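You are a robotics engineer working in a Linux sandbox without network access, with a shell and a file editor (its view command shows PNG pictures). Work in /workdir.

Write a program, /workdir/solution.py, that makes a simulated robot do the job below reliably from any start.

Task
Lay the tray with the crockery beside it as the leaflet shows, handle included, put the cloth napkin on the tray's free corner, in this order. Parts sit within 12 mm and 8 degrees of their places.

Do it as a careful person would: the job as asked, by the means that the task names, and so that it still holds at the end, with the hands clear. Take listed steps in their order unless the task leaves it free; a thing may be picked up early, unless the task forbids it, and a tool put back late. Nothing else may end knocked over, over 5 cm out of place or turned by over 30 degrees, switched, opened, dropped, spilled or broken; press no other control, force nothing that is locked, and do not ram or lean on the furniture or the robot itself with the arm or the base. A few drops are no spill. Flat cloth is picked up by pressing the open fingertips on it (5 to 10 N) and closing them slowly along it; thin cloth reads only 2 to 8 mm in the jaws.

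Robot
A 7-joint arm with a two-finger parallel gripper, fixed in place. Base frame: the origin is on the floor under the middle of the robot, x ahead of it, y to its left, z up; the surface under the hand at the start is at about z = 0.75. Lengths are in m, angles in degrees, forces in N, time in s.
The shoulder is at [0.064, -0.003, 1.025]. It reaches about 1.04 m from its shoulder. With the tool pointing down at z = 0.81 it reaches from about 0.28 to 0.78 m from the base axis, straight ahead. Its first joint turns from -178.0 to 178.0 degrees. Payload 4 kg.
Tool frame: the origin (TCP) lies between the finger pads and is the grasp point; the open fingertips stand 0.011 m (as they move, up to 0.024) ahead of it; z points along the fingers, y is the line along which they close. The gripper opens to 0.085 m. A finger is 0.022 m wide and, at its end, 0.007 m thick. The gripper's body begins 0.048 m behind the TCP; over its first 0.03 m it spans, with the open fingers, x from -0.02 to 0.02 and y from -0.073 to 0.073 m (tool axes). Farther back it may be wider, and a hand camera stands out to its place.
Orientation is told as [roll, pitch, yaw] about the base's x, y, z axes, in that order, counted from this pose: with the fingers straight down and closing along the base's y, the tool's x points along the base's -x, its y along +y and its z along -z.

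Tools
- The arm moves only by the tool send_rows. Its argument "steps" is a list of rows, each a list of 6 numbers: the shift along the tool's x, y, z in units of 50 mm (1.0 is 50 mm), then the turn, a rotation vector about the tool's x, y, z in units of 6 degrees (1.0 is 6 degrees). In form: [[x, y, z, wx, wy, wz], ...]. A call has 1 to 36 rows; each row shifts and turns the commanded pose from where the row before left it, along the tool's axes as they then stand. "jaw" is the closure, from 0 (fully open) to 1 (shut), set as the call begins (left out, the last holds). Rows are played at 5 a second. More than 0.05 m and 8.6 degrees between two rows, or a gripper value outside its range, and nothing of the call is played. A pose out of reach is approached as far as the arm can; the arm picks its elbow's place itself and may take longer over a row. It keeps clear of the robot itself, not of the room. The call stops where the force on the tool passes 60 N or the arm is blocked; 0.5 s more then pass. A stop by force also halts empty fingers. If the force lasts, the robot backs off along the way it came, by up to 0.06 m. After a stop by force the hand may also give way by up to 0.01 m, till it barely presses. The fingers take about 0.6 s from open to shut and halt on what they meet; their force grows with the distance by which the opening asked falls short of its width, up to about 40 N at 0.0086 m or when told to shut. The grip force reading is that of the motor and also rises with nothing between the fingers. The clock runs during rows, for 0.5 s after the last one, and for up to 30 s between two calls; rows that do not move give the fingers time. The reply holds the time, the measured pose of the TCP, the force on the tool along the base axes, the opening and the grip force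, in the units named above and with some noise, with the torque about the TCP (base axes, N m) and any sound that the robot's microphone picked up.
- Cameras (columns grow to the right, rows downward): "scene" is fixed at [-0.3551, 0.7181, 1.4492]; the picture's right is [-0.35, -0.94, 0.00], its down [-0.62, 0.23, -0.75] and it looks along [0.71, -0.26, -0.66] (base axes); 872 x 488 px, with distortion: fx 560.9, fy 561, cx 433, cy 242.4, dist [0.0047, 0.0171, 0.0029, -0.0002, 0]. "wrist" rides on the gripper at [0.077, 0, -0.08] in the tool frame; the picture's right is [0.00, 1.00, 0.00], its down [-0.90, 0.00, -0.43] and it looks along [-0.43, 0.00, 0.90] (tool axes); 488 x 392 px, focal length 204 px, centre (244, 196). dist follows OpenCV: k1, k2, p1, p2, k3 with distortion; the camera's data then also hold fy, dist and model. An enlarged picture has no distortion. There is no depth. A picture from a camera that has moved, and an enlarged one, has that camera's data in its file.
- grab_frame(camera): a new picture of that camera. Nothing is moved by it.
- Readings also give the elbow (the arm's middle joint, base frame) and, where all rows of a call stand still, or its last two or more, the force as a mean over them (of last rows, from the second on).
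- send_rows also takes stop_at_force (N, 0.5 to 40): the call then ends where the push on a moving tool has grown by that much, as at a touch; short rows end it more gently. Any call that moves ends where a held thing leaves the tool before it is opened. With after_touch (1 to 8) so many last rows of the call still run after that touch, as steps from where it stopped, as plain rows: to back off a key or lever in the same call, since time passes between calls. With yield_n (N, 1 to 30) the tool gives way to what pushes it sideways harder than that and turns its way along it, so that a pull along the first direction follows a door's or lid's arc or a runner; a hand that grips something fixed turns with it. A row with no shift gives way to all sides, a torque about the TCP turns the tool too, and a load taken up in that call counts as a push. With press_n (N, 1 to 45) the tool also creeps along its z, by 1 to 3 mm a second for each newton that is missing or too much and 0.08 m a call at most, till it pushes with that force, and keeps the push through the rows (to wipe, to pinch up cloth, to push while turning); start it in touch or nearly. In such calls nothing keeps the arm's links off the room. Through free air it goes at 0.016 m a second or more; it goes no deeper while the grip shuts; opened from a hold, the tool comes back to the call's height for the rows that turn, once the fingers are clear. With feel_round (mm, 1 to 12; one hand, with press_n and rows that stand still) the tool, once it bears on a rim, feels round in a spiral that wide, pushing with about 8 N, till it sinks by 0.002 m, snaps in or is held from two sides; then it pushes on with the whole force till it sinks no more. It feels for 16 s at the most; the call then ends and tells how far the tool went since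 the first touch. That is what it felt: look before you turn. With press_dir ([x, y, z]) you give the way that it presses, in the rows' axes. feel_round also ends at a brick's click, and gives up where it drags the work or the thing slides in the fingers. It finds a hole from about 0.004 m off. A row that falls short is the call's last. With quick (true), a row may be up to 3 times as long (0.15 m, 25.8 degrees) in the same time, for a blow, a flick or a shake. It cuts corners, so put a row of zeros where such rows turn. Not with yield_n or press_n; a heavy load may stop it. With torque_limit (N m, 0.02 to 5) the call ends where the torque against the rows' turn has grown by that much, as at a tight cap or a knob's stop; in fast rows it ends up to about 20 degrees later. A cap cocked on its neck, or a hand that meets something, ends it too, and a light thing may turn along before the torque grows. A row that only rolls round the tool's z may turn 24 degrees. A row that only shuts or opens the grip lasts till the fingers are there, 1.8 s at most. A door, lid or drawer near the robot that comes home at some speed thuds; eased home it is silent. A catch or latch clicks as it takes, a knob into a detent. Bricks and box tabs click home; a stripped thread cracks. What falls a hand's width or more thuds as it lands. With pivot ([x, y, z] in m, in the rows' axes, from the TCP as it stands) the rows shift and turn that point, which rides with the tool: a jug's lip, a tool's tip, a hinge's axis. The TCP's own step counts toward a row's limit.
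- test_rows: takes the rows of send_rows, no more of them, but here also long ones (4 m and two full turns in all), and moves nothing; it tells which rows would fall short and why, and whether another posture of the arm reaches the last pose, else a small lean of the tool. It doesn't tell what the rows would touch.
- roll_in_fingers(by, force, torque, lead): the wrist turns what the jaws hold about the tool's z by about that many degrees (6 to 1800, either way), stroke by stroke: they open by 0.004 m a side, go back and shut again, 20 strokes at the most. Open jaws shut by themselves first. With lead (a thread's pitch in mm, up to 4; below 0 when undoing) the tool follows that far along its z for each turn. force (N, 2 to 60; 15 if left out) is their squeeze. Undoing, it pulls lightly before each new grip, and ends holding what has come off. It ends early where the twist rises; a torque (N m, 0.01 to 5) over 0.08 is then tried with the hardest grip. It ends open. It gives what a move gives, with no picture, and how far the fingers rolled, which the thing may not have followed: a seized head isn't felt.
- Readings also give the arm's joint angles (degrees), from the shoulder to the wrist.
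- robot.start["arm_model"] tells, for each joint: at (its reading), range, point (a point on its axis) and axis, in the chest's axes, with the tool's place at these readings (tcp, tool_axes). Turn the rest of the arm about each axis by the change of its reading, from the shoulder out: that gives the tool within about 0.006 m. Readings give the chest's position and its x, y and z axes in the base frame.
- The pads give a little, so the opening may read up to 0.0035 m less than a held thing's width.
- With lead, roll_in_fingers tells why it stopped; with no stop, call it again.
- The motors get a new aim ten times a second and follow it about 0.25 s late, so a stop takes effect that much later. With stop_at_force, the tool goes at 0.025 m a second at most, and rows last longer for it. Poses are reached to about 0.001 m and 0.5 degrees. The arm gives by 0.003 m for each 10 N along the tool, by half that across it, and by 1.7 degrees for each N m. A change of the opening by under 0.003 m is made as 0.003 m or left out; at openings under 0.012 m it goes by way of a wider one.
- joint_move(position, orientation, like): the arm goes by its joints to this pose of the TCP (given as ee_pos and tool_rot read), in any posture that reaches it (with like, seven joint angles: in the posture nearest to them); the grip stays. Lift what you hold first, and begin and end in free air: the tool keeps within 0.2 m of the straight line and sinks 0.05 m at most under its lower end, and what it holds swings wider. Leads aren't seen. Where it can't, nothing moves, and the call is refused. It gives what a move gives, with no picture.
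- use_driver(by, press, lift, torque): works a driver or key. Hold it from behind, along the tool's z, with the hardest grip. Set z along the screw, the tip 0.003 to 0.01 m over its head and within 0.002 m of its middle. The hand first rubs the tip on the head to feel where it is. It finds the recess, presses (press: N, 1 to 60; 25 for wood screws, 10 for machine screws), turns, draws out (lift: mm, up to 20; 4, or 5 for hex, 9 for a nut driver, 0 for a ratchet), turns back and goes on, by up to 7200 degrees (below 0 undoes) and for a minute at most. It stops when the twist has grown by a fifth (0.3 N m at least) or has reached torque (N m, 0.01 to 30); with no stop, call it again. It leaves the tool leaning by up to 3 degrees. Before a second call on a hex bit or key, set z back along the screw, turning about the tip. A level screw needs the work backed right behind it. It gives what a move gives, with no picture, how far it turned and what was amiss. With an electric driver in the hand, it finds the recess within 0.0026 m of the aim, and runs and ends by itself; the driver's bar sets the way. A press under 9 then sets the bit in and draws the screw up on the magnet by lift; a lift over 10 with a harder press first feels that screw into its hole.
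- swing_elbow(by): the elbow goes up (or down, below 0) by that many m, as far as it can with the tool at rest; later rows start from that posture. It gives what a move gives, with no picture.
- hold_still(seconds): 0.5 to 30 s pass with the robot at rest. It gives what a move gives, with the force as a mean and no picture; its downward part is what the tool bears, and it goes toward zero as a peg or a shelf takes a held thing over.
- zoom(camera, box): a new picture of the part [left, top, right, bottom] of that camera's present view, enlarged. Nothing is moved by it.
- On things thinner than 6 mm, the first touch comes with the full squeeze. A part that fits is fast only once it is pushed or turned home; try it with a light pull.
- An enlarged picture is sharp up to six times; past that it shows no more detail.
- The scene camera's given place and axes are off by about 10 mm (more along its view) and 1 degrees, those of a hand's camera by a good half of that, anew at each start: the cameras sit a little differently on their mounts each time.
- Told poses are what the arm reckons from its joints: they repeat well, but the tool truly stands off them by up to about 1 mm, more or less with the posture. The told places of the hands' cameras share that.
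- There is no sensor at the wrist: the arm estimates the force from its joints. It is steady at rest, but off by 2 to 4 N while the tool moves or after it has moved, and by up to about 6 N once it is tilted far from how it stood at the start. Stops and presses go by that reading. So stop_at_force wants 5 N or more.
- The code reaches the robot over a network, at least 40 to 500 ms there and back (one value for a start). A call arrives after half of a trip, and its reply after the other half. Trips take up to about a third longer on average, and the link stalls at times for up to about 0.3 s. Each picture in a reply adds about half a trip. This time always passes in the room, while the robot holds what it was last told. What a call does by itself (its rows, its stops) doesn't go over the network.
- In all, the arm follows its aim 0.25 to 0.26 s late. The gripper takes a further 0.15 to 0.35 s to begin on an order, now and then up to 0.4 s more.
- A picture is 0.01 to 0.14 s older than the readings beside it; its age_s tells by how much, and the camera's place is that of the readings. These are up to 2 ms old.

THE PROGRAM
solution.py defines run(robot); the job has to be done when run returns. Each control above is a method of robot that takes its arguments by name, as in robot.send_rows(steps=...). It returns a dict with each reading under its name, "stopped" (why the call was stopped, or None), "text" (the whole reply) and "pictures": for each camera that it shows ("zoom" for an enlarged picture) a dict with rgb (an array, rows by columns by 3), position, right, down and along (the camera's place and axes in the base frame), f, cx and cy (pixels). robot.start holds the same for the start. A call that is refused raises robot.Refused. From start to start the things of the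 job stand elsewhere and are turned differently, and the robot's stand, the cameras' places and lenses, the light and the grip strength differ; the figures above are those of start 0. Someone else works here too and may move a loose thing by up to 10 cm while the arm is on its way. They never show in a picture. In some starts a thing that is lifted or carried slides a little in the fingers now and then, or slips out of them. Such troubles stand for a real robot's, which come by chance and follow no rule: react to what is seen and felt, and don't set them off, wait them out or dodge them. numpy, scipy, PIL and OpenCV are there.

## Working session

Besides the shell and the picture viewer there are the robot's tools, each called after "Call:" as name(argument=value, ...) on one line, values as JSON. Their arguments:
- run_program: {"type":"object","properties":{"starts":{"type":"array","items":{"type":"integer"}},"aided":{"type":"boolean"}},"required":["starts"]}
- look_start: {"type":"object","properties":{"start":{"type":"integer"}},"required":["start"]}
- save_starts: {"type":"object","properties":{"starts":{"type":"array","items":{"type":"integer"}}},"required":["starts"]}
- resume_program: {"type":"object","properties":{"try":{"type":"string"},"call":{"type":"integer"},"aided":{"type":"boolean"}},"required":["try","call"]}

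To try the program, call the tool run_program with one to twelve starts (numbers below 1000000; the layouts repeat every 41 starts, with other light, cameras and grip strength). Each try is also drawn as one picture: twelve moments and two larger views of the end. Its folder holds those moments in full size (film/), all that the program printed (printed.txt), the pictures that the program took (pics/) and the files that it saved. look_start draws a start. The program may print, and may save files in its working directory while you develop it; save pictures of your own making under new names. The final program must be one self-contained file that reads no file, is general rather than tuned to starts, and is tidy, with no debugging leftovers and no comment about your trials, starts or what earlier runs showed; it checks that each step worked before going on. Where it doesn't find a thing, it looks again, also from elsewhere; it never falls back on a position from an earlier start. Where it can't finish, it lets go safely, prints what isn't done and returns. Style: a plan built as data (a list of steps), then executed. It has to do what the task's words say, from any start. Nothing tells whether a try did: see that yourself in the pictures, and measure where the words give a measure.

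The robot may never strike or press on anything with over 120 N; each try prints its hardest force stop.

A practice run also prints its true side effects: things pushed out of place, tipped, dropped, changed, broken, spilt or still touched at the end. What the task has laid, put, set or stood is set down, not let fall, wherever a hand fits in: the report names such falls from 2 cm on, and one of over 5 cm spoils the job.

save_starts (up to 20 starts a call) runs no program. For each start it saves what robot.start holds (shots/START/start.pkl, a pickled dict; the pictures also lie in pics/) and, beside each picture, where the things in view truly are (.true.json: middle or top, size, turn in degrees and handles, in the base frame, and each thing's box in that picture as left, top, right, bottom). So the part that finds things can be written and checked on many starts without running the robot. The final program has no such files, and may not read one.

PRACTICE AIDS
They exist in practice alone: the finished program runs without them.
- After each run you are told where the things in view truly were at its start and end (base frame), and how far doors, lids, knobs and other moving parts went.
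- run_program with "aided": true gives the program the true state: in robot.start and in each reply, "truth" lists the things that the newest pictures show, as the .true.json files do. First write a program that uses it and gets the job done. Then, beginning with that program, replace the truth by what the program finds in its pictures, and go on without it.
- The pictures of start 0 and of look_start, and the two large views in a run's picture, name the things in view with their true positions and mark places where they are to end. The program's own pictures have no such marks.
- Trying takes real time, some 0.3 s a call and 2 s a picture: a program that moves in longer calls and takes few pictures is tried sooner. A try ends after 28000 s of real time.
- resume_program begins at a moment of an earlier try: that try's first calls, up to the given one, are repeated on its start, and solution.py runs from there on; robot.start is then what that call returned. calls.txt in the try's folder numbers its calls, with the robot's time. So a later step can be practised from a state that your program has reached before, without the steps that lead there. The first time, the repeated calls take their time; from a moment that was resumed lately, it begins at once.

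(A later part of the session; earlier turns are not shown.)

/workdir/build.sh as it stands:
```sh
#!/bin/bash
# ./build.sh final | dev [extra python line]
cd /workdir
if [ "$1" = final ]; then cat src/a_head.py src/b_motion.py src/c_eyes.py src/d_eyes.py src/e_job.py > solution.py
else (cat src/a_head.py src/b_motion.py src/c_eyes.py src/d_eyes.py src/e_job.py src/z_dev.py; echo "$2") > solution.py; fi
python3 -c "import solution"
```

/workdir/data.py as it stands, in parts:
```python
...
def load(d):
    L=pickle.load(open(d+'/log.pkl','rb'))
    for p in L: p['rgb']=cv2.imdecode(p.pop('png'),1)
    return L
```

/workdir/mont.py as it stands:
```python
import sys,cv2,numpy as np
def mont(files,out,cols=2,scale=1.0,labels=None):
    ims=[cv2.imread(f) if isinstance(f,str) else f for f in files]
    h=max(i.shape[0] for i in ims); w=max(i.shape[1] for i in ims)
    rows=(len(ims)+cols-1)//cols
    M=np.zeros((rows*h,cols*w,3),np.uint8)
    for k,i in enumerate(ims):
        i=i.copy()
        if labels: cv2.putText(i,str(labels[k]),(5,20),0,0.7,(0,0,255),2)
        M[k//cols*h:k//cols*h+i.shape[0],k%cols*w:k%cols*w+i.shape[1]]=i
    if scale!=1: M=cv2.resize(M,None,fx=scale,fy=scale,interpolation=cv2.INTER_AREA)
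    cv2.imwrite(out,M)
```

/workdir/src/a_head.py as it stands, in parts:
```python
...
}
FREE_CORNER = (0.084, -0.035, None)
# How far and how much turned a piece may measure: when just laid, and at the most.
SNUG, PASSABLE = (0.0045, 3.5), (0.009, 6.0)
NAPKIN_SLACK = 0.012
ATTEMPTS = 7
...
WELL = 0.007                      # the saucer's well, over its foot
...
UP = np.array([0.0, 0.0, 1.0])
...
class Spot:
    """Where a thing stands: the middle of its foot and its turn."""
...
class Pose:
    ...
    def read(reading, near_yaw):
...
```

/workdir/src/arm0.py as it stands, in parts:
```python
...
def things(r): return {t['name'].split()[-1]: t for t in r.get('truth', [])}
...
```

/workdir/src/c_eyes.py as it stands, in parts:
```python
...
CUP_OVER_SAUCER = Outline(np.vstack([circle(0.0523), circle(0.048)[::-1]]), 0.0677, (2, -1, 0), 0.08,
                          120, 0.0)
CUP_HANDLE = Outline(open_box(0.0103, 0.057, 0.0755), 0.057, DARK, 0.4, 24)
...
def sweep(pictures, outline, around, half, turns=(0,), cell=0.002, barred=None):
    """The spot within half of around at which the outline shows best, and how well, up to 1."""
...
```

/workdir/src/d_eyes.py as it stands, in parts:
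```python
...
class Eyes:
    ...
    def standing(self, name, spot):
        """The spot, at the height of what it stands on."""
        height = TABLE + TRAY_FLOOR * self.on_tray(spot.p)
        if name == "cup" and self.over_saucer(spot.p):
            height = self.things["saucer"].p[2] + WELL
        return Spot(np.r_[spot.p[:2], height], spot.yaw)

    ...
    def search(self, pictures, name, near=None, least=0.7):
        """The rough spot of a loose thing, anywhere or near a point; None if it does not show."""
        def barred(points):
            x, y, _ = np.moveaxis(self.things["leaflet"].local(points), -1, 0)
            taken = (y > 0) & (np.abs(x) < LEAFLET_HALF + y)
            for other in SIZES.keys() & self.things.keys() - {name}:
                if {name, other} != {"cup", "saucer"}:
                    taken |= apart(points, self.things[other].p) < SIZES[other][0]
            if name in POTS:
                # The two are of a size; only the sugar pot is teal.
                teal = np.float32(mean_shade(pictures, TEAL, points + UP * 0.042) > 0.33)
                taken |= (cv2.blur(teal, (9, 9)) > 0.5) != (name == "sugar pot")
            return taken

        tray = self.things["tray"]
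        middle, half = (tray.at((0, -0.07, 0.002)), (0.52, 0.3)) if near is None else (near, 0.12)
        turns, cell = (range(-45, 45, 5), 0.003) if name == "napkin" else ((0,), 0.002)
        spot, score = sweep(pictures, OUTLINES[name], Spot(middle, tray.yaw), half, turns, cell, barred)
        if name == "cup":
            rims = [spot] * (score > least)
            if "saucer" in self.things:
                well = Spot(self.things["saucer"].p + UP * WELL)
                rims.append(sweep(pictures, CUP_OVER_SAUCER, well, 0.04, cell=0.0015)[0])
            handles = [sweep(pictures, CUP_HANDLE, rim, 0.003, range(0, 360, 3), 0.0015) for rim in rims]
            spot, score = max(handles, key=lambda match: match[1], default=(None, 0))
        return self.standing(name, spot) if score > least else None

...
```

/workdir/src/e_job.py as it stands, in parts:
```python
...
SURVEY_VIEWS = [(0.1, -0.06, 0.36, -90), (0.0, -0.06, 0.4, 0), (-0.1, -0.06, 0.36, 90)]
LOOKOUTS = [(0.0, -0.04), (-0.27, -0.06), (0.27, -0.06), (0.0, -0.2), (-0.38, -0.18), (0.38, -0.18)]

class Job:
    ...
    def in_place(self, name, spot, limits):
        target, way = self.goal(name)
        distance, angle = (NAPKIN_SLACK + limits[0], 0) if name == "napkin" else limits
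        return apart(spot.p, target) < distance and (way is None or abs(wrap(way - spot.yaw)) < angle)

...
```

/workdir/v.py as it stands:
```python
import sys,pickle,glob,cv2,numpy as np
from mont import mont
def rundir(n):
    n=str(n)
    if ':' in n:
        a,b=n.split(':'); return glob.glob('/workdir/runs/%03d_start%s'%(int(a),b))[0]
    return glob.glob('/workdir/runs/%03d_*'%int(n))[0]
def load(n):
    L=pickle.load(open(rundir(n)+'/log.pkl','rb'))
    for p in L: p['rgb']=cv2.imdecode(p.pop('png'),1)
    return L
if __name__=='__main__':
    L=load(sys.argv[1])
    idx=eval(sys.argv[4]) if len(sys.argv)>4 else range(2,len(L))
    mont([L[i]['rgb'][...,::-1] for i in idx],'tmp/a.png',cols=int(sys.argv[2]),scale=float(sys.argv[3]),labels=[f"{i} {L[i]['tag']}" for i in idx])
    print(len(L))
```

View /workdir/tmp/a.png

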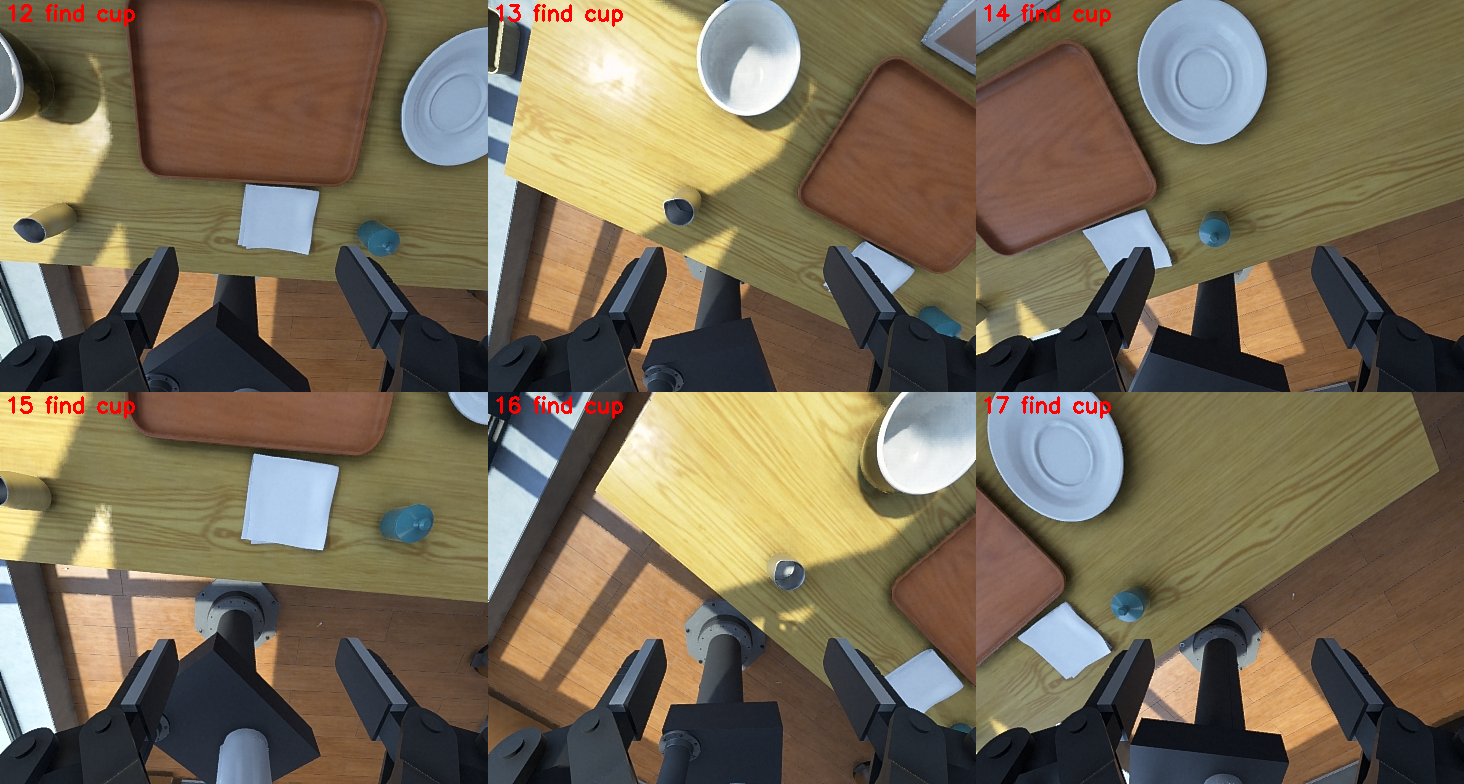

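```bash
cd /workdir && python3 - <<'EOF'
s=open('src/d_eyes.py').read()
a=s.index('        if name == "cup":\n            rims'); b=s.index('        return self.standing(name, spot) if score > least')
s=s[:a]+'''        if name == "cup" and score > least:
            spot, _ = sweep(pictures, CUP_HANDLE, spot, 0, range(0, 360, 3))
        elif name == "cup" and "saucer" in self.things:
            well = Spot(self.things["saucer"].p + UP * WELL)
            spot, _ = sweep(pictures, CUP_OVER_SAUCER, well, 0.04, cell=0.0015)
            spot, score = sweep(pictures, CUP_HANDLE, spot, 0.003, range(0, 360, 3), 0.0015)
'''+s[b:]
open('src/d_eyes.py','w').write(s)
s=open('src/e_job.py').read()
s=s.replace('''LOOKOUTS = [(0.0, -0.04), (-0.27, -0.06), (0.27, -0.06), (0.0, -0.2), (-0.38, -0.18), (0.38, -0.18)]''','''LOOKOUTS = [(0.0, 0.0), (-0.27, -0.03), (0.27, -0.03), (0.0, -0.15), (-0.38, -0.15), (0.38, -0.15),
            (-0.3, 0.08), (0.3, 0.08)]''')
s=s.replace("NAPKIN_SLACK + limits[0]","NAPKIN_SLACK + limits[0]")
open('src/e_job.py','w').write(s)
s=open('src/a_head.py').read()
s=s.replace("NAPKIN_SLACK = 0.012","NAPKIN_SLACK = 0.005").replace("FREE_CORNER = (0.084, -0.035, None)","FREE_CORNER = (0.083, -0.034, None)")
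open('src/a_head.py','w').write(s)
EOF
./build.sh dev; grep -E "napkin" runs/016_start15/trace.txt | cut -c1-170 | tail -32; tail -1 runs/016_start15/trace.txt; python3 v.py 16:15 3 1.0 "range(-13,-7)"
```

```text
   napkin [0.4723, 0.3241, 0.75] -49.5 err 2.2 mm -2.4 deg
11 find napkin t=27 n=6 [0.4216, 0.2836, 0.9105] F [-0.3, -0.8, -0.7] w 0.0851 g 0.2 q [43, 23, 7, 104, -4, 44, 4]  
FIND napkin [0.4724, 0.3233, 0.75] -46.3 err 1.4 mm 0.8 deg off 141.9 mm 0.0 deg tray [0.5565, 0.4826, 0.75] -44.2 err 0.6 mm -0.2 deg
105 find napkin t=157 n=8 [0.4213, 0.2822, 0.9097] F [0.4, -0.9, -0.2] w 0.0847 g 0.0 q [38, 23, 0, 104, 0, 43, 1]  
FIND napkin [0.4728, 0.3237, 0.75] -46.3 err 1.7 mm 0.8 deg off 141.3 mm 0.0 deg tray [0.5565, 0.4826, 0.75] -44.2 err 0.6 mm -0.2 deg
109 pick napkin t=161 n=14 [0.4734, 0.324, 0.8894] F [0.1, 1.3, 0.4] w 0.0448 g 0.1 q [24, 40, -23, 82, 17, 61, 82]  
110 pick napkin t=162 n=5 [0.4722, 0.3243, 0.8047] F [0.3, 1.8, 0.9] w 0.0448 g 0.1 q [25, 46, -21, 88, 20, 49, 79]  
STILL_THERE ('napkin', np.True_)
112 pick napkin t=165 n=7 [0.4737, 0.3234, 0.7742] F [0.7, 0.9, 0.9] w 0.0452 g 0.4 q [26, 49, -19, 88, 21, 45, 78] STOP stopped in row 7: the force on the tool changed b
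113 pick napkin t=166 n=3 [0.4738, 0.3235, 0.7738] F [-0.5, 0.1, 6.8] w 0.0452 g 1.1 q [26, 49, -19, 88, 21, 45, 78]  
114 pick napkin t=168 n=2 [0.4745, 0.3248, 0.7754] F [-0.6, 1.7, 8.2] w 0.0304 g 1.9 q [26, 49, -19, 88, 20, 45, 78]  
     true napkin [0.473, 0.322, 0.752] -> [0.474, 0.324, 0.754] yaw None -> None tilt None @ pick napkin
115 pick napkin t=169 n=2 [0.4745, 0.3241, 0.7763] F [0.1, 2.3, 6.3] w 0.0144 g 1.5 q [26, 48, -19, 88, 20, 45, 79]  
116 pick napkin t=171 n=2 [0.4748, 0.3241, 0.7764] F [1.6, 1.0, 7.8] w 0.003 g 39.0 q [26, 48, -19, 88, 21, 45, 78]  
PICK ('napkin', True, 'lean', [0.0, 0.0, 0.0], 'cost 0.0')
117 carry napkin t=173 n=7 [0.4723, 0.3234, 0.8358] F [-0.2, -0.6, -0.5] w 0.003 g 38.8 q [24, 43, -22, 86, 18, 53, 80]  
     true napkin [0.474, 0.324, 0.755] -> [0.471, 0.324, 0.802] yaw None -> None tilt None @ carry napkin
118 carry napkin t=176 n=10 [0.5917, 0.3993, 0.8392] F [0.6, 0.2, -0.3] w 0.003 g 39.3 q [29, 61, -21, 45, 19, 75, 90]  
     true napkin [0.471, 0.324, 0.802] -> [0.591, 0.4, 0.805] yaw None -> None tilt None @ carry napkin
119 set_down napkin t=180 n=16 [0.5926, 0.3993, 0.7811] F [0.7, -0.4, 0.3] w 0.003 g 38.8 q [29, 65, -21, 48, 20, 68, 89] STOP stopped in row 16: the force on the tool ch
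     true napkin [0.591, 0.4, 0.805] -> [0.592, 0.401, 0.761] yaw None -> None tilt None @ set_down napkin
120 let_go napkin t=181 n=3 [0.5918, 0.3994, 0.7807] F [1.1, -0.4, 2.5] w 0.0152 g 0.0 q [29, 65, -21, 49, 20, 68, 89]  
121 let_go napkin t=183 n=3 [0.5919, 0.3999, 0.78] F [1.3, -0.3, 3.2] w 0.03 g 0.1 q [29, 65, -21, 49, 20, 68, 89]  
122 let_go napkin t=184 n=3 [0.5915, 0.3998, 0.7774] F [0.6, -0.6, 3.0] w 0.0505 g 0.0 q [29, 65, -21, 49, 20, 68, 89]  
     true napkin [0.591, 0.401, 0.76] -> [0.586, 0.397, 0.758] yaw None -> None tilt None @ let_go napkin
123 let_go napkin t=186 n=4 [0.5915, 0.3989, 0.804] F [0.4, -0.4, -1.2] w 0.0502 g 0.1 q [29, 63, -21, 48, 20, 70, 89]  
CARRY ('napkin', np.True_, 'turn 2', 'lift 0.066')
124 find napkin t=187 n=3 [0.5915, 0.3993, 0.8907] F [-0.1, -0.7, -0.2] w 0.0502 g 0.2 q [30, 59, -22, 41, 18, 81, 91]  
125 find napkin t=190 n=14 [0.5405, 0.3595, 0.91] F [1.5, 0.1, -1.0] w 0.0851 g 0.0 q [35, 40, -2, 74, 1, 57, 0]  
FIND napkin [0.5887, 0.3967, 0.754] -45.9 err 2.7 mm 5.0 deg off 4.4 mm 0.0 deg tray [0.5565, 0.4826, 0.75] -44.2 err 0.6 mm -0.2 deg
real 315 s
55
```

View /workdir/tmp/a.png

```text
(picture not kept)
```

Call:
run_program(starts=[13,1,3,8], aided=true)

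```text
start 13: the program ran to its end; ended at 400 s after 216 calls; force stops 0; side effects: none; picture: runs/017_start13/film.png
truly, at the start (base frame, m): saucer middle [0.683, 0.302, 0.761], turned 129.0 degrees; coffee cup middle [0.281, 0.704, 0.784], turned 86.0 degrees; steel creamer middle [0.149, 0.553, 0.777], turned -53.0 degrees; small sugar pot middle [0.502, 0.209, 0.778], turned -61.0 degrees; cloth napkin middle [0.403, 0.322, 0.752], its own corners [[0.324, 0.33, 0.751], [0.331, 0.316, 0.753], [0.332, 0.322, 0.753], [0.33, 0.325, 0.755]], 28% lying open; tray's free corner top [0.52, 0.401, 0.754], turned -44.0 degrees; wooden tray middle [0.485, 0.483, 0.757], turned -44.0 degrees
truly, at the end (base frame, m): saucer middle [0.446, 0.523, 0.765], turned 158.0 degrees; coffee cup middle [0.452, 0.51, 0.796], turned -64.0 degrees; steel creamer middle [0.575, 0.494, 0.781], turned -44.0 degrees; small sugar pot middle [0.614, 0.456, 0.782], turned -56.0 degrees; cloth napkin middle [0.52, 0.401, 0.758], its own corners [[0.447, 0.419, 0.755], [0.45, 0.4, 0.757], [0.453, 0.402, 0.758], [0.453, 0.409, 0.76]], 26% lying open; tray's free corner top [0.52, 0.402, 0.754], turned -44.0 degrees; wooden tray middle [0.485, 0.483, 0.757], turned -44.0 degrees
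The tray is laid and the napkin lies on its free corner.

start 1: the program ran to its end; ended at 257 s after 162 calls; force stops 0; side effects: none; picture: runs/017_start1/film.png
truly, at the start (base frame, m): saucer middle [0.637, 0.401, 0.761], turned -64.0 degrees; coffee cup middle [0.191, 0.74, 0.784], turned -78.0 degrees; steel creamer middle [0.063, 0.651, 0.777], turned -51.0 degrees; small sugar pot middle [0.453, 0.276, 0.778], turned -81.0 degrees; cloth napkin middle [0.332, 0.393, 0.752], its own corners [[0.253, 0.401, 0.751], [0.26, 0.387, 0.753], [0.261, 0.392, 0.753], [0.259, 0.396, 0.755]], 28% lying open; tray's free corner top [0.449, 0.472, 0.754], turned -44.0 degrees; wooden tray middle [0.414, 0.554, 0.757], turned -44.0 degrees
truly, at the end (base frame, m): saucer middle [0.376, 0.591, 0.765], turned -48.0 degrees; coffee cup middle [0.384, 0.579, 0.796], turned -65.0 degrees; steel creamer middle [0.505, 0.566, 0.781], turned -45.0 degrees; small sugar pot middle [0.544, 0.527, 0.782], turned -81.0 degrees; cloth napkin middle [0.461, 0.48, 0.76], its own corners [[0.418, 0.523, 0.755], [0.409, 0.493, 0.755], [0.394, 0.48, 0.755], [0.39, 0.481, 0.757]], 24% lying open; tray's free corner top [0.449, 0.472, 0.754], turned -44.0 degrees; wooden tray middle [0.414, 0.554, 0.757], turned -44.0 degrees
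The tray is laid and the napkin lies on its free corner.

start 3: the program ran to its end; ended at 204 s after 140 calls; force stops 0; side effects: none; picture: runs/017_start3/film.png
truly, at the start (base frame, m): saucer middle [0.64, 0.261, 0.761], turned -55.0 degrees; coffee cup middle [0.306, 0.668, 0.784], turned -101.0 degrees; steel creamer middle [0.174, 0.593, 0.777], turned -76.0 degrees; small sugar pot middle [0.514, 0.165, 0.778], turned -62.0 degrees; cloth napkin middle [0.402, 0.322, 0.752], its own corners [[0.324, 0.33, 0.751], [0.331, 0.316, 0.753], [0.332, 0.322, 0.753], [0.33, 0.325, 0.755]], 28% lying open; tray's free corner top [0.52, 0.402, 0.754], turned -44.0 degrees
truly, at the end (base frame, m): saucer middle [0.446, 0.52, 0.765], turned -40.0 degrees; coffee cup middle [0.452, 0.509, 0.796], turned -63.0 degrees; steel creamer middle [0.575, 0.492, 0.781], turned -45.0 degrees; small sugar pot middle [0.614, 0.455, 0.782], turned -62.0 degrees; cloth napkin middle [0.525, 0.404, 0.761], its own corners [[0.468, 0.43, 0.755], [0.478, 0.421, 0.756], [0.458, 0.397, 0.755], [0.454, 0.408, 0.756]], 23% lying open; tray's free corner top [0.52, 0.402, 0.754], turned -44.0 degrees; wooden tray middle [0.485, 0.483, 0.757], turned -44.0 degrees
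The tray is laid and the napkin lies on its free corner.

start 8: the program ran to its end; ended at 335 s after 181 calls; force stops 0; side effects: none; picture: runs/017_start8/film.png
truly, at the start (base frame, m): saucer middle [0.551, 0.384, 0.761], turned -46.0 degrees; coffee cup middle [0.118, 0.733, 0.784], turned 175.0 degrees; steel creamer middle [0.014, 0.645, 0.777], turned -42.0 degrees; small sugar pot middle [0.363, 0.243, 0.778], turned -69.0 degrees; cloth napkin middle [0.261, 0.393, 0.752], its own corners [[0.183, 0.401, 0.751], [0.189, 0.387, 0.753], [0.191, 0.392, 0.753], [0.188, 0.396, 0.755]], 28% lying open; tray's free corner top [0.379, 0.472, 0.754], turned -44.0 degrees
truly, at the end (base frame, m): saucer middle [0.305, 0.594, 0.765], turned -46.0 degrees; coffee cup middle [0.314, 0.581, 0.796], turned -64.0 degrees; steel creamer middle [0.433, 0.562, 0.781], turned -45.0 degrees; small sugar pot middle [0.471, 0.525, 0.782], turned -54.0 degrees; cloth napkin middle [0.365, 0.46, 0.763], its own corners [[0.314, 0.5, 0.755], [0.311, 0.474, 0.755], [0.302, 0.459, 0.755], [0.298, 0.46, 0.756]], 20% lying open; tray's free corner top [0.379, 0.472, 0.754], turned -44.0 degrees; wooden tray middle [0.343, 0.554, 0.757], turned -44.0 degrees; leaflet middle [0.554, 0.73, 0.883], turned -42.0 degrees
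Stopped: the napkin was not found standing on the table or the tray.
Not done: lay napkin; check saucer, cup, creamer, sugar pot; withdraw hand
```

```bash
cd /workdir; for s in 1 3 8 13; do echo == $s; grep -E "napkin" runs/017_start$s/trace.txt | awk '/STILL_THERE/{f=1} f' | grep -v "find napkin" | cut -c1-150 | sed 's/ q \[.*\]//; s/yaw None.*@/@/'; tail -1 runs/017_start$s/trace.txt; done
```

```text
== 1
STILL_THERE ('napkin', np.True_)
133 pick napkin t=212 n=7 [0.3313, 0.3949, 0.7744] F [-0.2, -0.7, 1.4] w 0.0452 g 0.2 STOP stopped in row 7: the force
134 pick napkin t=214 n=3 [0.3315, 0.3951, 0.7739] F [-1.2, -2.1, 7.5] w 0.0456 g 1.5  
135 pick napkin t=215 n=2 [0.3322, 0.3964, 0.776] F [-0.4, 0.2, 7.1] w 0.0273 g 1.8  
     true napkin [0.332, 0.393, 0.752] -> [0.333, 0.395, 0.754] @ pick napkin
136 pick napkin t=217 n=2 [0.3319, 0.3961, 0.7766] F [-0.5, 0.2, 6.0] w 0.014 g 1.9  
137 pick napkin t=223 n=2 [0.3324, 0.396, 0.7768] F [0.4, -0.5, 6.2] w 0.0051 g 7.8  
PICK ('napkin', True, 'lean', [0.0, 0.0, 0.0], 'cost 0.0')
138 carry napkin t=225 n=7 [0.3313, 0.395, 0.8364] F [0.3, -0.1, -0.5] w 0.0031 g 40.5  
     true napkin [0.333, 0.395, 0.755] -> [0.332, 0.395, 0.801] @ carry napkin
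139 carry napkin t=228 n=10 [0.4522, 0.471, 0.8395] F [-0.7, -0.5, -1.5] w 0.0031 g 40.9  
     true napkin [0.332, 0.395, 0.801] -> [0.453, 0.471, 0.804] @ carry napkin
140 set_down napkin t=232 n=17 [0.4531, 0.4741, 0.783] F [-1.0, -0.1, 1.1] w 0.0031 g 40.7 STOP stopped in row 17: the
     true napkin [0.453, 0.471, 0.804] -> [0.456, 0.475, 0.761] @ set_down napkin
141 set_down napkin t=233 n=2 [0.453, 0.4734, 0.7823] F [-0.5, 0.3, 8.0] w 0.0031 g 41.2  
142 let_go napkin t=235 n=3 [0.4522, 0.473, 0.7814] F [-1.0, 0.3, 5.5] w 0.0156 g 0.3  
143 let_go napkin t=236 n=3 [0.4518, 0.4719, 0.78] F [-1.9, -1.1, 3.3] w 0.0304 g 0.0  
144 let_go napkin t=238 n=3 [0.4522, 0.4719, 0.7769] F [-1.1, -1.5, 4.3] w 0.0507 g 1.1  
     true napkin [0.456, 0.476, 0.76] -> [0.46, 0.48, 0.759] @ let_go napkin
145 let_go napkin t=240 n=4 [0.4516, 0.4713, 0.8047] F [-1.0, -0.1, -2.3] w 0.0503 g 0.1  
CARRY ('napkin', np.True_, 'turn 2', 'lift 0.066')
FIND napkin [0.4539, 0.472, 0.754] -40.6 err 10.7 mm 1.8 deg off 1.6 mm 0.0 deg tray [0.4156, 0.5541, 0.75] -43.6 err 1.6 mm 0.4 deg
real 445 s
== 3
STILL_THERE ('napkin', np.True_)
112 pick napkin t=166 n=7 [0.4028, 0.3231, 0.7742] F [-0.7, 0.4, 2.0] w 0.0452 g 0.0 STOP stopped in row 7: the force
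113 pick napkin t=167 n=3 [0.403, 0.3233, 0.7738] F [-1.6, -0.9, 6.9] w 0.0456 g 0.6  
114 pick napkin t=169 n=2 [0.4038, 0.3237, 0.7758] F [-1.6, -0.1, 7.7] w 0.0265 g 1.5  
115 pick napkin t=170 n=2 [0.4038, 0.3239, 0.7763] F [0.1, 0.3, 6.4] w 0.0144 g 1.8  
116 pick napkin t=176 n=2 [0.4039, 0.324, 0.7763] F [1.4, -0.1, 7.2] w 0.0039 g 13.1  
PICK ('napkin', True, 'lean', [0.0, 0.0, 0.0], 'cost 0.0')
117 carry napkin t=178 n=7 [0.4021, 0.322, 0.8368] F [-0.4, 0.1, -0.5] w 0.0035 g 11.8  
     true napkin [0.404, 0.324, 0.755] -> [0.403, 0.323, 0.802] @ carry napkin
118 carry napkin t=180 n=10 [0.5208, 0.3996, 0.8393] F [-0.6, -0.2, -0.6] w 0.0035 g 11.7  
     true napkin [0.403, 0.323, 0.802] -> [0.522, 0.4, 0.805] @ carry napkin
119 set_down napkin t=184 n=16 [0.5233, 0.4006, 0.7823] F [0.3, 0.3, 2.7] w 0.0035 g 12.2 STOP stopped in row 16: the 
     true napkin [0.522, 0.4, 0.805] -> [0.525, 0.403, 0.761] @ set_down napkin
120 let_go napkin t=186 n=3 [0.5226, 0.3997, 0.7813] F [0.1, 0.7, 2.9] w 0.0148 g 0.1  
121 let_go napkin t=187 n=3 [0.523, 0.3997, 0.7798] F [-0.3, 1.4, 4.3] w 0.0296 g 0.1  
122 let_go napkin t=189 n=3 [0.5231, 0.4, 0.7771] F [-0.5, 1.0, 2.5] w 0.0495 g 0.1  
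123 let_go napkin t=190 n=3 [0.5224, 0.3999, 0.806] F [-0.3, 0.1, -1.5] w 0.0495 g 0.0  
CARRY ('napkin', np.True_, 'turn 2', 'lift 0.066')
FIND napkin [0.5174, 0.3939, 0.754] -44.6 err 12.6 mm 1.1 deg off 7.2 mm 0.0 deg tray [0.4859, 0.4819, 0.75] -44.2 err 1.5 mm -0.2 deg
real 352 s
== 8
STILL_THERE ('napkin', np.True_)
130 pick napkin t=230 n=7 [0.2624, 0.3933, 0.774] F [3.5, -0.4, 0.8] w 0.0452 g 0.0 STOP stopped in row 7: the force 
131 pick napkin t=232 n=3 [0.2626, 0.3936, 0.7736] F [3.0, -1.8, 7.8] w 0.046 g 2.0  
132 pick napkin t=234 n=2 [0.2626, 0.3949, 0.7756] F [2.6, 0.7, 5.8] w 0.0296 g 1.0  
     true napkin [0.261, 0.393, 0.752] -> [0.262, 0.395, 0.754] @ pick napkin
133 pick napkin t=235 n=2 [0.2628, 0.3947, 0.7764] F [1.9, 0.0, 6.1] w 0.0148 g 2.0  
134 pick napkin t=241 n=2 [0.2629, 0.3944, 0.7763] F [1.6, 0.2, 8.5] w 0.004 g 11.8  
PICK ('napkin', True, 'lean', [0.0, 0.0, 0.0], 'cost 0.0')
135 carry napkin t=244 n=7 [0.2631, 0.3918, 0.8372] F [1.0, 1.8, -0.3] w 0.0036 g 11.0  
     true napkin [0.262, 0.395, 0.755] -> [0.262, 0.393, 0.802] @ carry napkin
136 carry napkin t=246 n=10 [0.3798, 0.471, 0.8392] F [2.6, 0.6, -2.5] w 0.0036 g 11.1  
     true napkin [0.262, 0.393, 0.802] -> [0.379, 0.472, 0.804] @ carry napkin
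137 set_down napkin t=250 n=16 [0.3816, 0.4699, 0.7822] F [2.1, 1.7, 0.8] w 0.0036 g 11.1 STOP stopped in row 16: the 
     true napkin [0.379, 0.472, 0.804] -> [0.382, 0.473, 0.761] @ set_down napkin
138 let_go napkin t=252 n=3 [0.3815, 0.4703, 0.7812] F [1.6, 1.2, 3.4] w 0.0148 g 0.2  
139 let_go napkin t=254 n=3 [0.3818, 0.4703, 0.7801] F [1.8, 1.3, 3.2] w 0.03 g 0.2  
     true napkin [0.383, 0.474, 0.76] -> [0.386, 0.477, 0.76] @ let_go napkin
140 let_go napkin t=256 n=3 [0.3814, 0.4707, 0.7776] F [1.5, 1.0, 3.0] w 0.0504 g 0.8  
     true napkin [0.386, 0.477, 0.76] -> [0.393, 0.483, 0.76] @ let_go napkin
141 let_go napkin t=257 n=3 [0.3804, 0.47, 0.8047] F [2.0, 1.1, -2.3] w 0.05 g 0.0  
CARRY ('napkin', np.True_, 'turn 2', 'lift 0.066')
FIND napkin [0.4009, 0.4861, 0.754] -45.9 err 9.1 mm -0.9 deg off 26.1 mm 0.0 deg tray [0.3449, 0.5527, 0.75] -44.6 err 2.3 mm -0.6 deg
147 pick napkin t=266 n=12 [0.4005, 0.4872, 0.89] F [2.2, 0.7, -1.3] w 0.0448 g 0.1  
148 pick napkin t=268 n=5 [0.4004, 0.4857, 0.8084] F [2.1, -0.2, -1.2] w 0.0448 g 0.1  
STILL_THERE ('napkin', np.True_)
150 pick napkin t=270 n=7 [0.4012, 0.4869, 0.7795] F [2.3, 0.2, 2.1] w 0.0452 g 0.2 STOP stopped in row 7: the force o
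151 pick napkin t=272 n=3 [0.4013, 0.4866, 0.7787] F [2.5, 0.2, 6.0] w 0.0452 g 0.7  
152 pick napkin t=274 n=2 [0.4022, 0.4882, 0.7802] F [3.6, 2.0, 6.7] w 0.0296 g 0.9  
153 pick napkin t=276 n=2 [0.4027, 0.4886, 0.7812] F [3.3, 2.5, 6.8] w 0.0144 g 1.3  
     true napkin [0.394, 0.486, 0.761] -> [0.396, 0.488, 0.763] @ pick napkin
154 pick napkin t=282 n=2 [0.4025, 0.4881, 0.7817] F [3.0, 2.1, 7.0] w 0.006 g 19.7  
PICK ('napkin', True, 'lean', [0.0, 0.0, 0.0], 'cost 2.6')
155 carry napkin t=284 n=6 [0.399, 0.4853, 0.8352] F [3.1, 0.4, -0.9] w 0.0044 g 35.7  
     true napkin [0.397, 0.488, 0.764] -> [0.394, 0.486, 0.812] @ carry napkin
156 carry napkin t=285 n=2 [0.3813, 0.4696, 0.8405] F [2.5, 0.5, -1.3] w 0.0044 g 35.6  
     true napkin [0.394, 0.486, 0.812] -> [0.376, 0.47, 0.818] @ carry napkin
157 set_down napkin t=289 n=17 [0.3793, 0.4718, 0.7839] F [3.5, 1.4, 1.7] w 0.0044 g 36.4 STOP stopped in row 17: the 
     true napkin [0.376, 0.47, 0.818] -> [0.374, 0.471, 0.765] @ set_down napkin
158 set_down napkin t=291 n=3 [0.38, 0.4714, 0.782] F [1.1, 1.1, 11.2] w 0.0044 g 36.2  
159 let_go napkin t=293 n=3 [0.3803, 0.4695, 0.7809] F [3.1, 1.0, 3.8] w 0.0152 g 0.1  
     true napkin [0.374, 0.471, 0.764] -> [0.373, 0.468, 0.764] @ let_go napkin
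160 let_go napkin t=294 n=3 [0.3803, 0.4697, 0.7797] F [3.8, -0.2, 4.1] w 0.0304 g 0.4  
     true napkin [0.373, 0.468, 0.764] -> [0.37, 0.465, 0.764] @ let_go napkin
161 let_go napkin t=296 n=3 [0.3804, 0.4693, 0.7772] F [3.0, -0.8, 2.5] w 0.0504 g 1.0  
     true napkin [0.37, 0.465, 0.764] -> [0.365, 0.46, 0.763] @ let_go napkin
162 let_go napkin t=297 n=3 [0.381, 0.4689, 0.8063] F [1.1, 2.9, -1.3] w 0.0504 g 0.0  
CARRY ('napkin', np.True_, 'turn 1', 'lift 0.062')
real 694 s
== 13
STILL_THERE ('napkin', np.True_)
153 pick napkin t=279 n=7 [0.4027, 0.3235, 0.7742] F [-1.0, 1.4, 2.8] w 0.0456 g 0.5 STOP stopped in row 7: the force
154 pick napkin t=280 n=3 [0.4029, 0.3237, 0.7738] F [-2.2, 0.7, 7.8] w 0.0456 g 1.0  
155 pick napkin t=283 n=2 [0.4025, 0.3239, 0.7757] F [-0.3, -0.6, 6.8] w 0.0293 g 0.8  
156 pick napkin t=285 n=2 [0.403, 0.3237, 0.7764] F [0.4, 1.5, 7.4] w 0.0137 g 0.1  
157 pick napkin t=292 n=2 [0.4028, 0.3233, 0.7765] F [0.9, 0.4, 6.6] w 0.006 g 5.9  
158 let_go napkin t=294 n=4 [0.403, 0.3232, 0.7762] F [0.0, 0.3, 1.0] w 0.0451 g 0.1  
159 let_go napkin t=296 n=4 [0.4023, 0.3232, 0.8031] F [-1.3, 0.3, -0.9] w 0.0451 g 0.1  
PICK ('napkin', False, 'lean', [0.0, 0.0, 0.0], 'cost 0.0')
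FIND napkin [0.4025, 0.3213, 0.75] -45.3 err 1.6 mm 0.0 deg off 142.3 mm 0.0 deg tray [0.485, 0.4826, 0.75] -44.2 err 0.4 mm -0.2 deg
165 pick napkin t=307 n=14 [0.4022, 0.3215, 0.8894] F [0.6, 1.3, 0.7] w 0.0451 g 0.0  
166 pick napkin t=308 n=5 [0.4021, 0.3205, 0.8043] F [-0.7, 1.4, 1.5] w 0.0451 g 0.0  
STILL_THERE ('napkin', np.True_)
168 pick napkin t=312 n=7 [0.4028, 0.3216, 0.7742] F [-0.5, 0.7, 2.1] w 0.0456 g 0.1 STOP stopped in row 7: the force
169 pick napkin t=313 n=3 [0.4028, 0.3215, 0.7739] F [-1.2, 0.7, 5.7] w 0.0456 g 0.5  
170 pick napkin t=316 n=2 [0.4029, 0.3217, 0.7759] F [-0.1, 1.8, 7.3] w 0.0271 g 1.8  
171 pick napkin t=317 n=2 [0.4032, 0.3219, 0.7764] F [-1.3, 1.7, 6.8] w 0.0139 g 1.0  
172 pick napkin t=324 n=2 [0.4036, 0.3224, 0.7766] F [-0.7, 0.6, 7.3] w 0.0065 g 6.3  
PICK ('napkin', True, 'lean', [0.0, 0.0, 0.0], 'cost 0.0')
173 carry napkin t=326 n=7 [0.4021, 0.32, 0.8368] F [0.1, 2.0, -0.9] w 0.0036 g 21.3  
     true napkin [0.401, 0.322, 0.756] -> [0.4, 0.32, 0.804] @ carry napkin
174 carry napkin t=329 n=10 [0.519, 0.4016, 0.8391] F [-1.4, 2.3, -0.3] w 0.0036 g 22.4  
     true napkin [0.4, 0.32, 0.804] -> [0.517, 0.402, 0.806] @ carry napkin
175 set_down napkin t=333 n=16 [0.5214, 0.4007, 0.782] F [-0.3, 1.1, 3.1] w 0.0036 g 21.7 STOP stopped in row 16: the 
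     true napkin [0.517, 0.402, 0.806] -> [0.518, 0.401, 0.761] @ set_down napkin
176 let_go napkin t=335 n=3 [0.5204, 0.4003, 0.781] F [-0.9, 1.0, 2.0] w 0.0144 g 0.1  
177 let_go napkin t=337 n=3 [0.5208, 0.4005, 0.7802] F [-0.2, 1.2, 3.7] w 0.0304 g 0.1  
178 let_go napkin t=339 n=3 [0.5209, 0.4002, 0.7773] F [-0.1, 1.9, 4.5] w 0.0504 g 0.3  
     true napkin [0.516, 0.399, 0.759] -> [0.513, 0.397, 0.758] @ let_go napkin
179 let_go napkin t=341 n=3 [0.5202, 0.4001, 0.8066] F [-0.4, 1.1, -0.8] w 0.0504 g 0.1  
CARRY ('napkin', np.True_, 'turn 1', 'lift 0.066')
FIND napkin [0.5109, 0.3926, 0.754] -37.0 err 4.9 mm -0.2 deg off 12.5 mm 0.0 deg tray [0.485, 0.4826, 0.75] -44.2 err 0.4 mm -0.2 deg
185 pick napkin t=352 n=14 [0.5114, 0.3927, 0.8908] F [-1.2, 1.5, 1.9] w 0.0451 g 0.0  
186 pick napkin t=353 n=5 [0.5105, 0.3931, 0.8076] F [0.2, 0.9, 0.4] w 0.0451 g 0.1  
STILL_THERE ('napkin', np.True_)
188 pick napkin t=356 n=7 [0.5112, 0.3926, 0.7785] F [-0.8, 1.5, 2.4] w 0.0451 g 0.2 STOP stopped in row 7: the force 
189 pick napkin t=358 n=3 [0.5114, 0.3929, 0.778] F [-1.5, 0.8, 6.6] w 0.0456 g 0.2  
190 pick napkin t=360 n=2 [0.5115, 0.3924, 0.7797] F [-0.6, 0.0, 7.5] w 0.0295 g 1.5  
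191 pick napkin t=362 n=2 [0.5117, 0.3935, 0.7807] F [-1.8, 1.8, 6.9] w 0.0112 g 1.8  
192 pick napkin t=364 n=2 [0.5122, 0.3935, 0.781] F [0.6, 1.5, 6.7] w 0.0036 g 21.8  
PICK ('napkin', True, 'lean', [0.0, 0.0, 0.0], 'cost 0.0')
193 carry napkin t=366 n=6 [0.5094, 0.3923, 0.8362] F [-0.4, 0.8, -1.2] w 0.0036 g 21.6  
     true napkin [0.512, 0.396, 0.761] -> [0.509, 0.393, 0.807] @ carry napkin
194 carry napkin t=368 n=2 [0.5209, 0.401, 0.8401] F [-0.3, 1.0, 0.3] w 0.0036 g 21.6  
     true napkin [0.509, 0.393, 0.807] -> [0.52, 0.402, 0.811] @ carry napkin
195 set_down napkin t=372 n=17 [0.5212, 0.4, 0.7815] F [-0.8, 1.1, 1.7] w 0.0036 g 21.3 STOP stopped in row 17: the fo
     true napkin [0.52, 0.402, 0.811] -> [0.522, 0.402, 0.761] @ set_down napkin
196 let_go napkin t=374 n=3 [0.5214, 0.4001, 0.7806] F [0.1, 1.1, 3.3] w 0.0144 g 0.0  
197 let_go napkin t=376 n=3 [0.5211, 0.4001, 0.7799] F [0.1, 0.9, 3.6] w 0.0304 g 0.0  
198 let_go napkin t=378 n=3 [0.5213, 0.4002, 0.7772] F [-0.3, 1.4, 3.0] w 0.0504 g 0.5  
     true napkin [0.522, 0.403, 0.76] -> [0.52, 0.401, 0.758] @ let_go napkin
199 let_go napkin t=379 n=3 [0.5213, 0.4, 0.8066] F [-0.2, 0.0, 0.4] w 0.0504 g 0.1  
CARRY ('napkin', np.True_, 'turn -7', 'lift 0.062')
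FIND napkin [0.5217, 0.3988, 0.754] -45.5 err 2.8 mm 1.1 deg off 1.9 mm 0.0 deg tray [0.485, 0.4826, 0.75] -44.2 err 0.4 mm -0.2 deg
real 794 s
```

```bash
cd /workdir && cat > vn.py <<'EOF'
import sys,v
from mont import mont
ims=[];labs=[]
for a in sys.argv[2:]:
    L=v.load(a); k=[i for i,p in enumerate(L) if p['tag']=='pick napkin'][0]
    idx=[i for i,p in enumerate(L) if i>k and p['tag']=='find napkin']
    z=[i for i in idx if L[i]['zoom']] or idx
    for i in z[:int(sys.argv[1])]: ims.append(L[i]['rgb'][...,::-1]); labs.append(f'{a} {i}')
mont(ims,'tmp/a.png',cols=4,scale=0.9,labels=labs)
EOF
python3 vn.py 3 17:1 17:3 17:8 17:13
```

```text
(no output)
```

View /workdir/tmp/a.png

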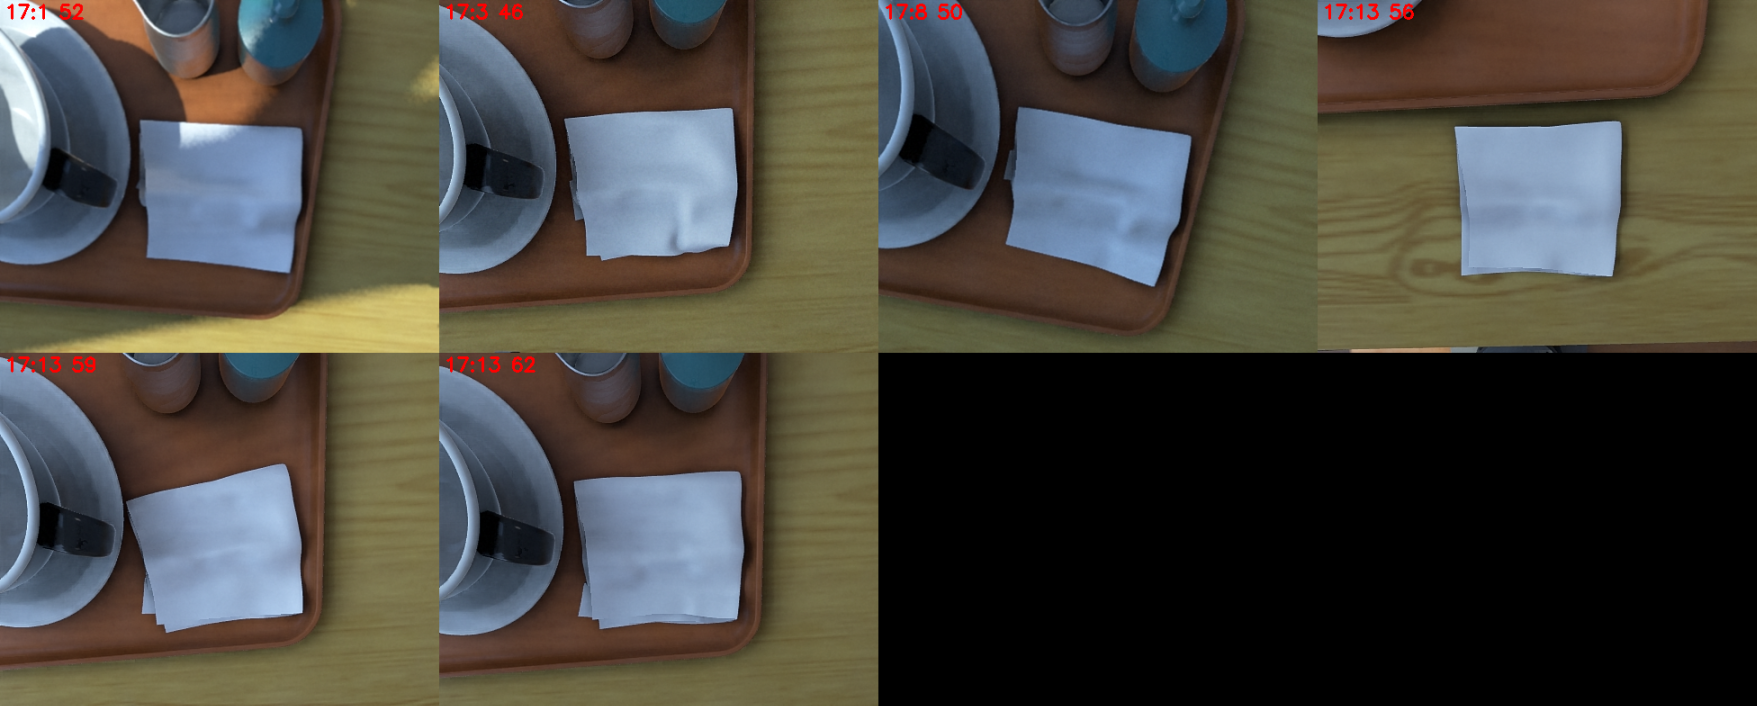

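```bash
cd /workdir && python3 - <<'EOF'
import v
L=v.load('17:8')
print([(i,p['tag'],p['call']) for i,p in enumerate(L) if 'napkin' in p['tag']])
print(L[0]['truth'].get('napkin')); print(L[52]['truth']['napkin']); print(L[52]['truth']['corner'])
EOF
python3 v.py 17:8 3 1.0 "[49,51,52,53,54,55]"; sed -n 120,132p runs/017_start8/calls.txt | cut -c1-150; ls runs/017_start8 runs/017_start8/film
```

```text
[(8, 'find napkin', 12), (9, 'find napkin', 13), (46, 'find napkin', 124), (47, 'find napkin', 125), (48, 'pick napkin', 129), (49, 'find napkin', 144), (50, 'find napkin', 145), (51, 'pick napkin', 149), (52, 'find napkin', 165), (53, 'find napkin', 167), (54, 'find napkin', 169), (55, 'find napkin', 171), (56, 'find napkin', 173), (57, 'find napkin', 175), (58, 'find napkin', 177), (59, 'find napkin', 179), (60, 'find napkin', 181)]
{'name': 'cloth napkin', 'centre': [0.261, 0.393, 0.752], 'corners': [[0.338, 0.39, 0.753], [0.262, 0.471, 0.755], [0.183, 0.401, 0.751], [0.262, 0.316, 0.761]], 'top_z': 0.761, 'own_corners': [[0.183, 0.401, 0.751], [0.189, 0.387, 0.753], [0.191, 0.392, 0.753], [0.188, 0.396, 0.755]], 'lies_open': 0.28}
{'name': 'cloth napkin', 'centre': [0.365, 0.46, 0.763], 'corners': [[0.428, 0.447, 0.755], [0.357, 0.525, 0.76], [0.298, 0.46, 0.756], [0.376, 0.389, 0.768]], 'top_z': 0.782, 'own_corners': [[0.314, 0.5, 0.755], [0.311, 0.474, 0.755], [0.302, 0.459, 0.755], [0.298, 0.46, 0.756]], 'lies_open': 0.2}
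{'name': "tray's free corner", 'top': [0.379, 0.472, 0.754], 'size': [0.114, 0.12], 'yaw': -44.0}
61
120 218.1 s send_rows
121 218.4 s grab_frame
122 219.0 s zoom
123 221.6 s send_rows
124 221.9 s grab_frame
125 222.5 s zoom
126 223.0 s test_rows
127 225.8 s send_rows
128 227.6 s send_rows
129 227.8 s grab_frame
130 230.4 s send_rows
131 231.8 s send_rows
132 233.6 s send_rows
runs/017_start8:
calls.txt
film
film.png
log.pkl
pics
printed.txt
solution.py
trace.txt

runs/017_start8/film:
00_0s.png
01_22s.png
02_49s.png
03_67s.png
04_85s.png
05_111s.png
06_132s.png
07_165s.png
08_197s.png
09_232s.png
10_291s.png
11_335s.png
```

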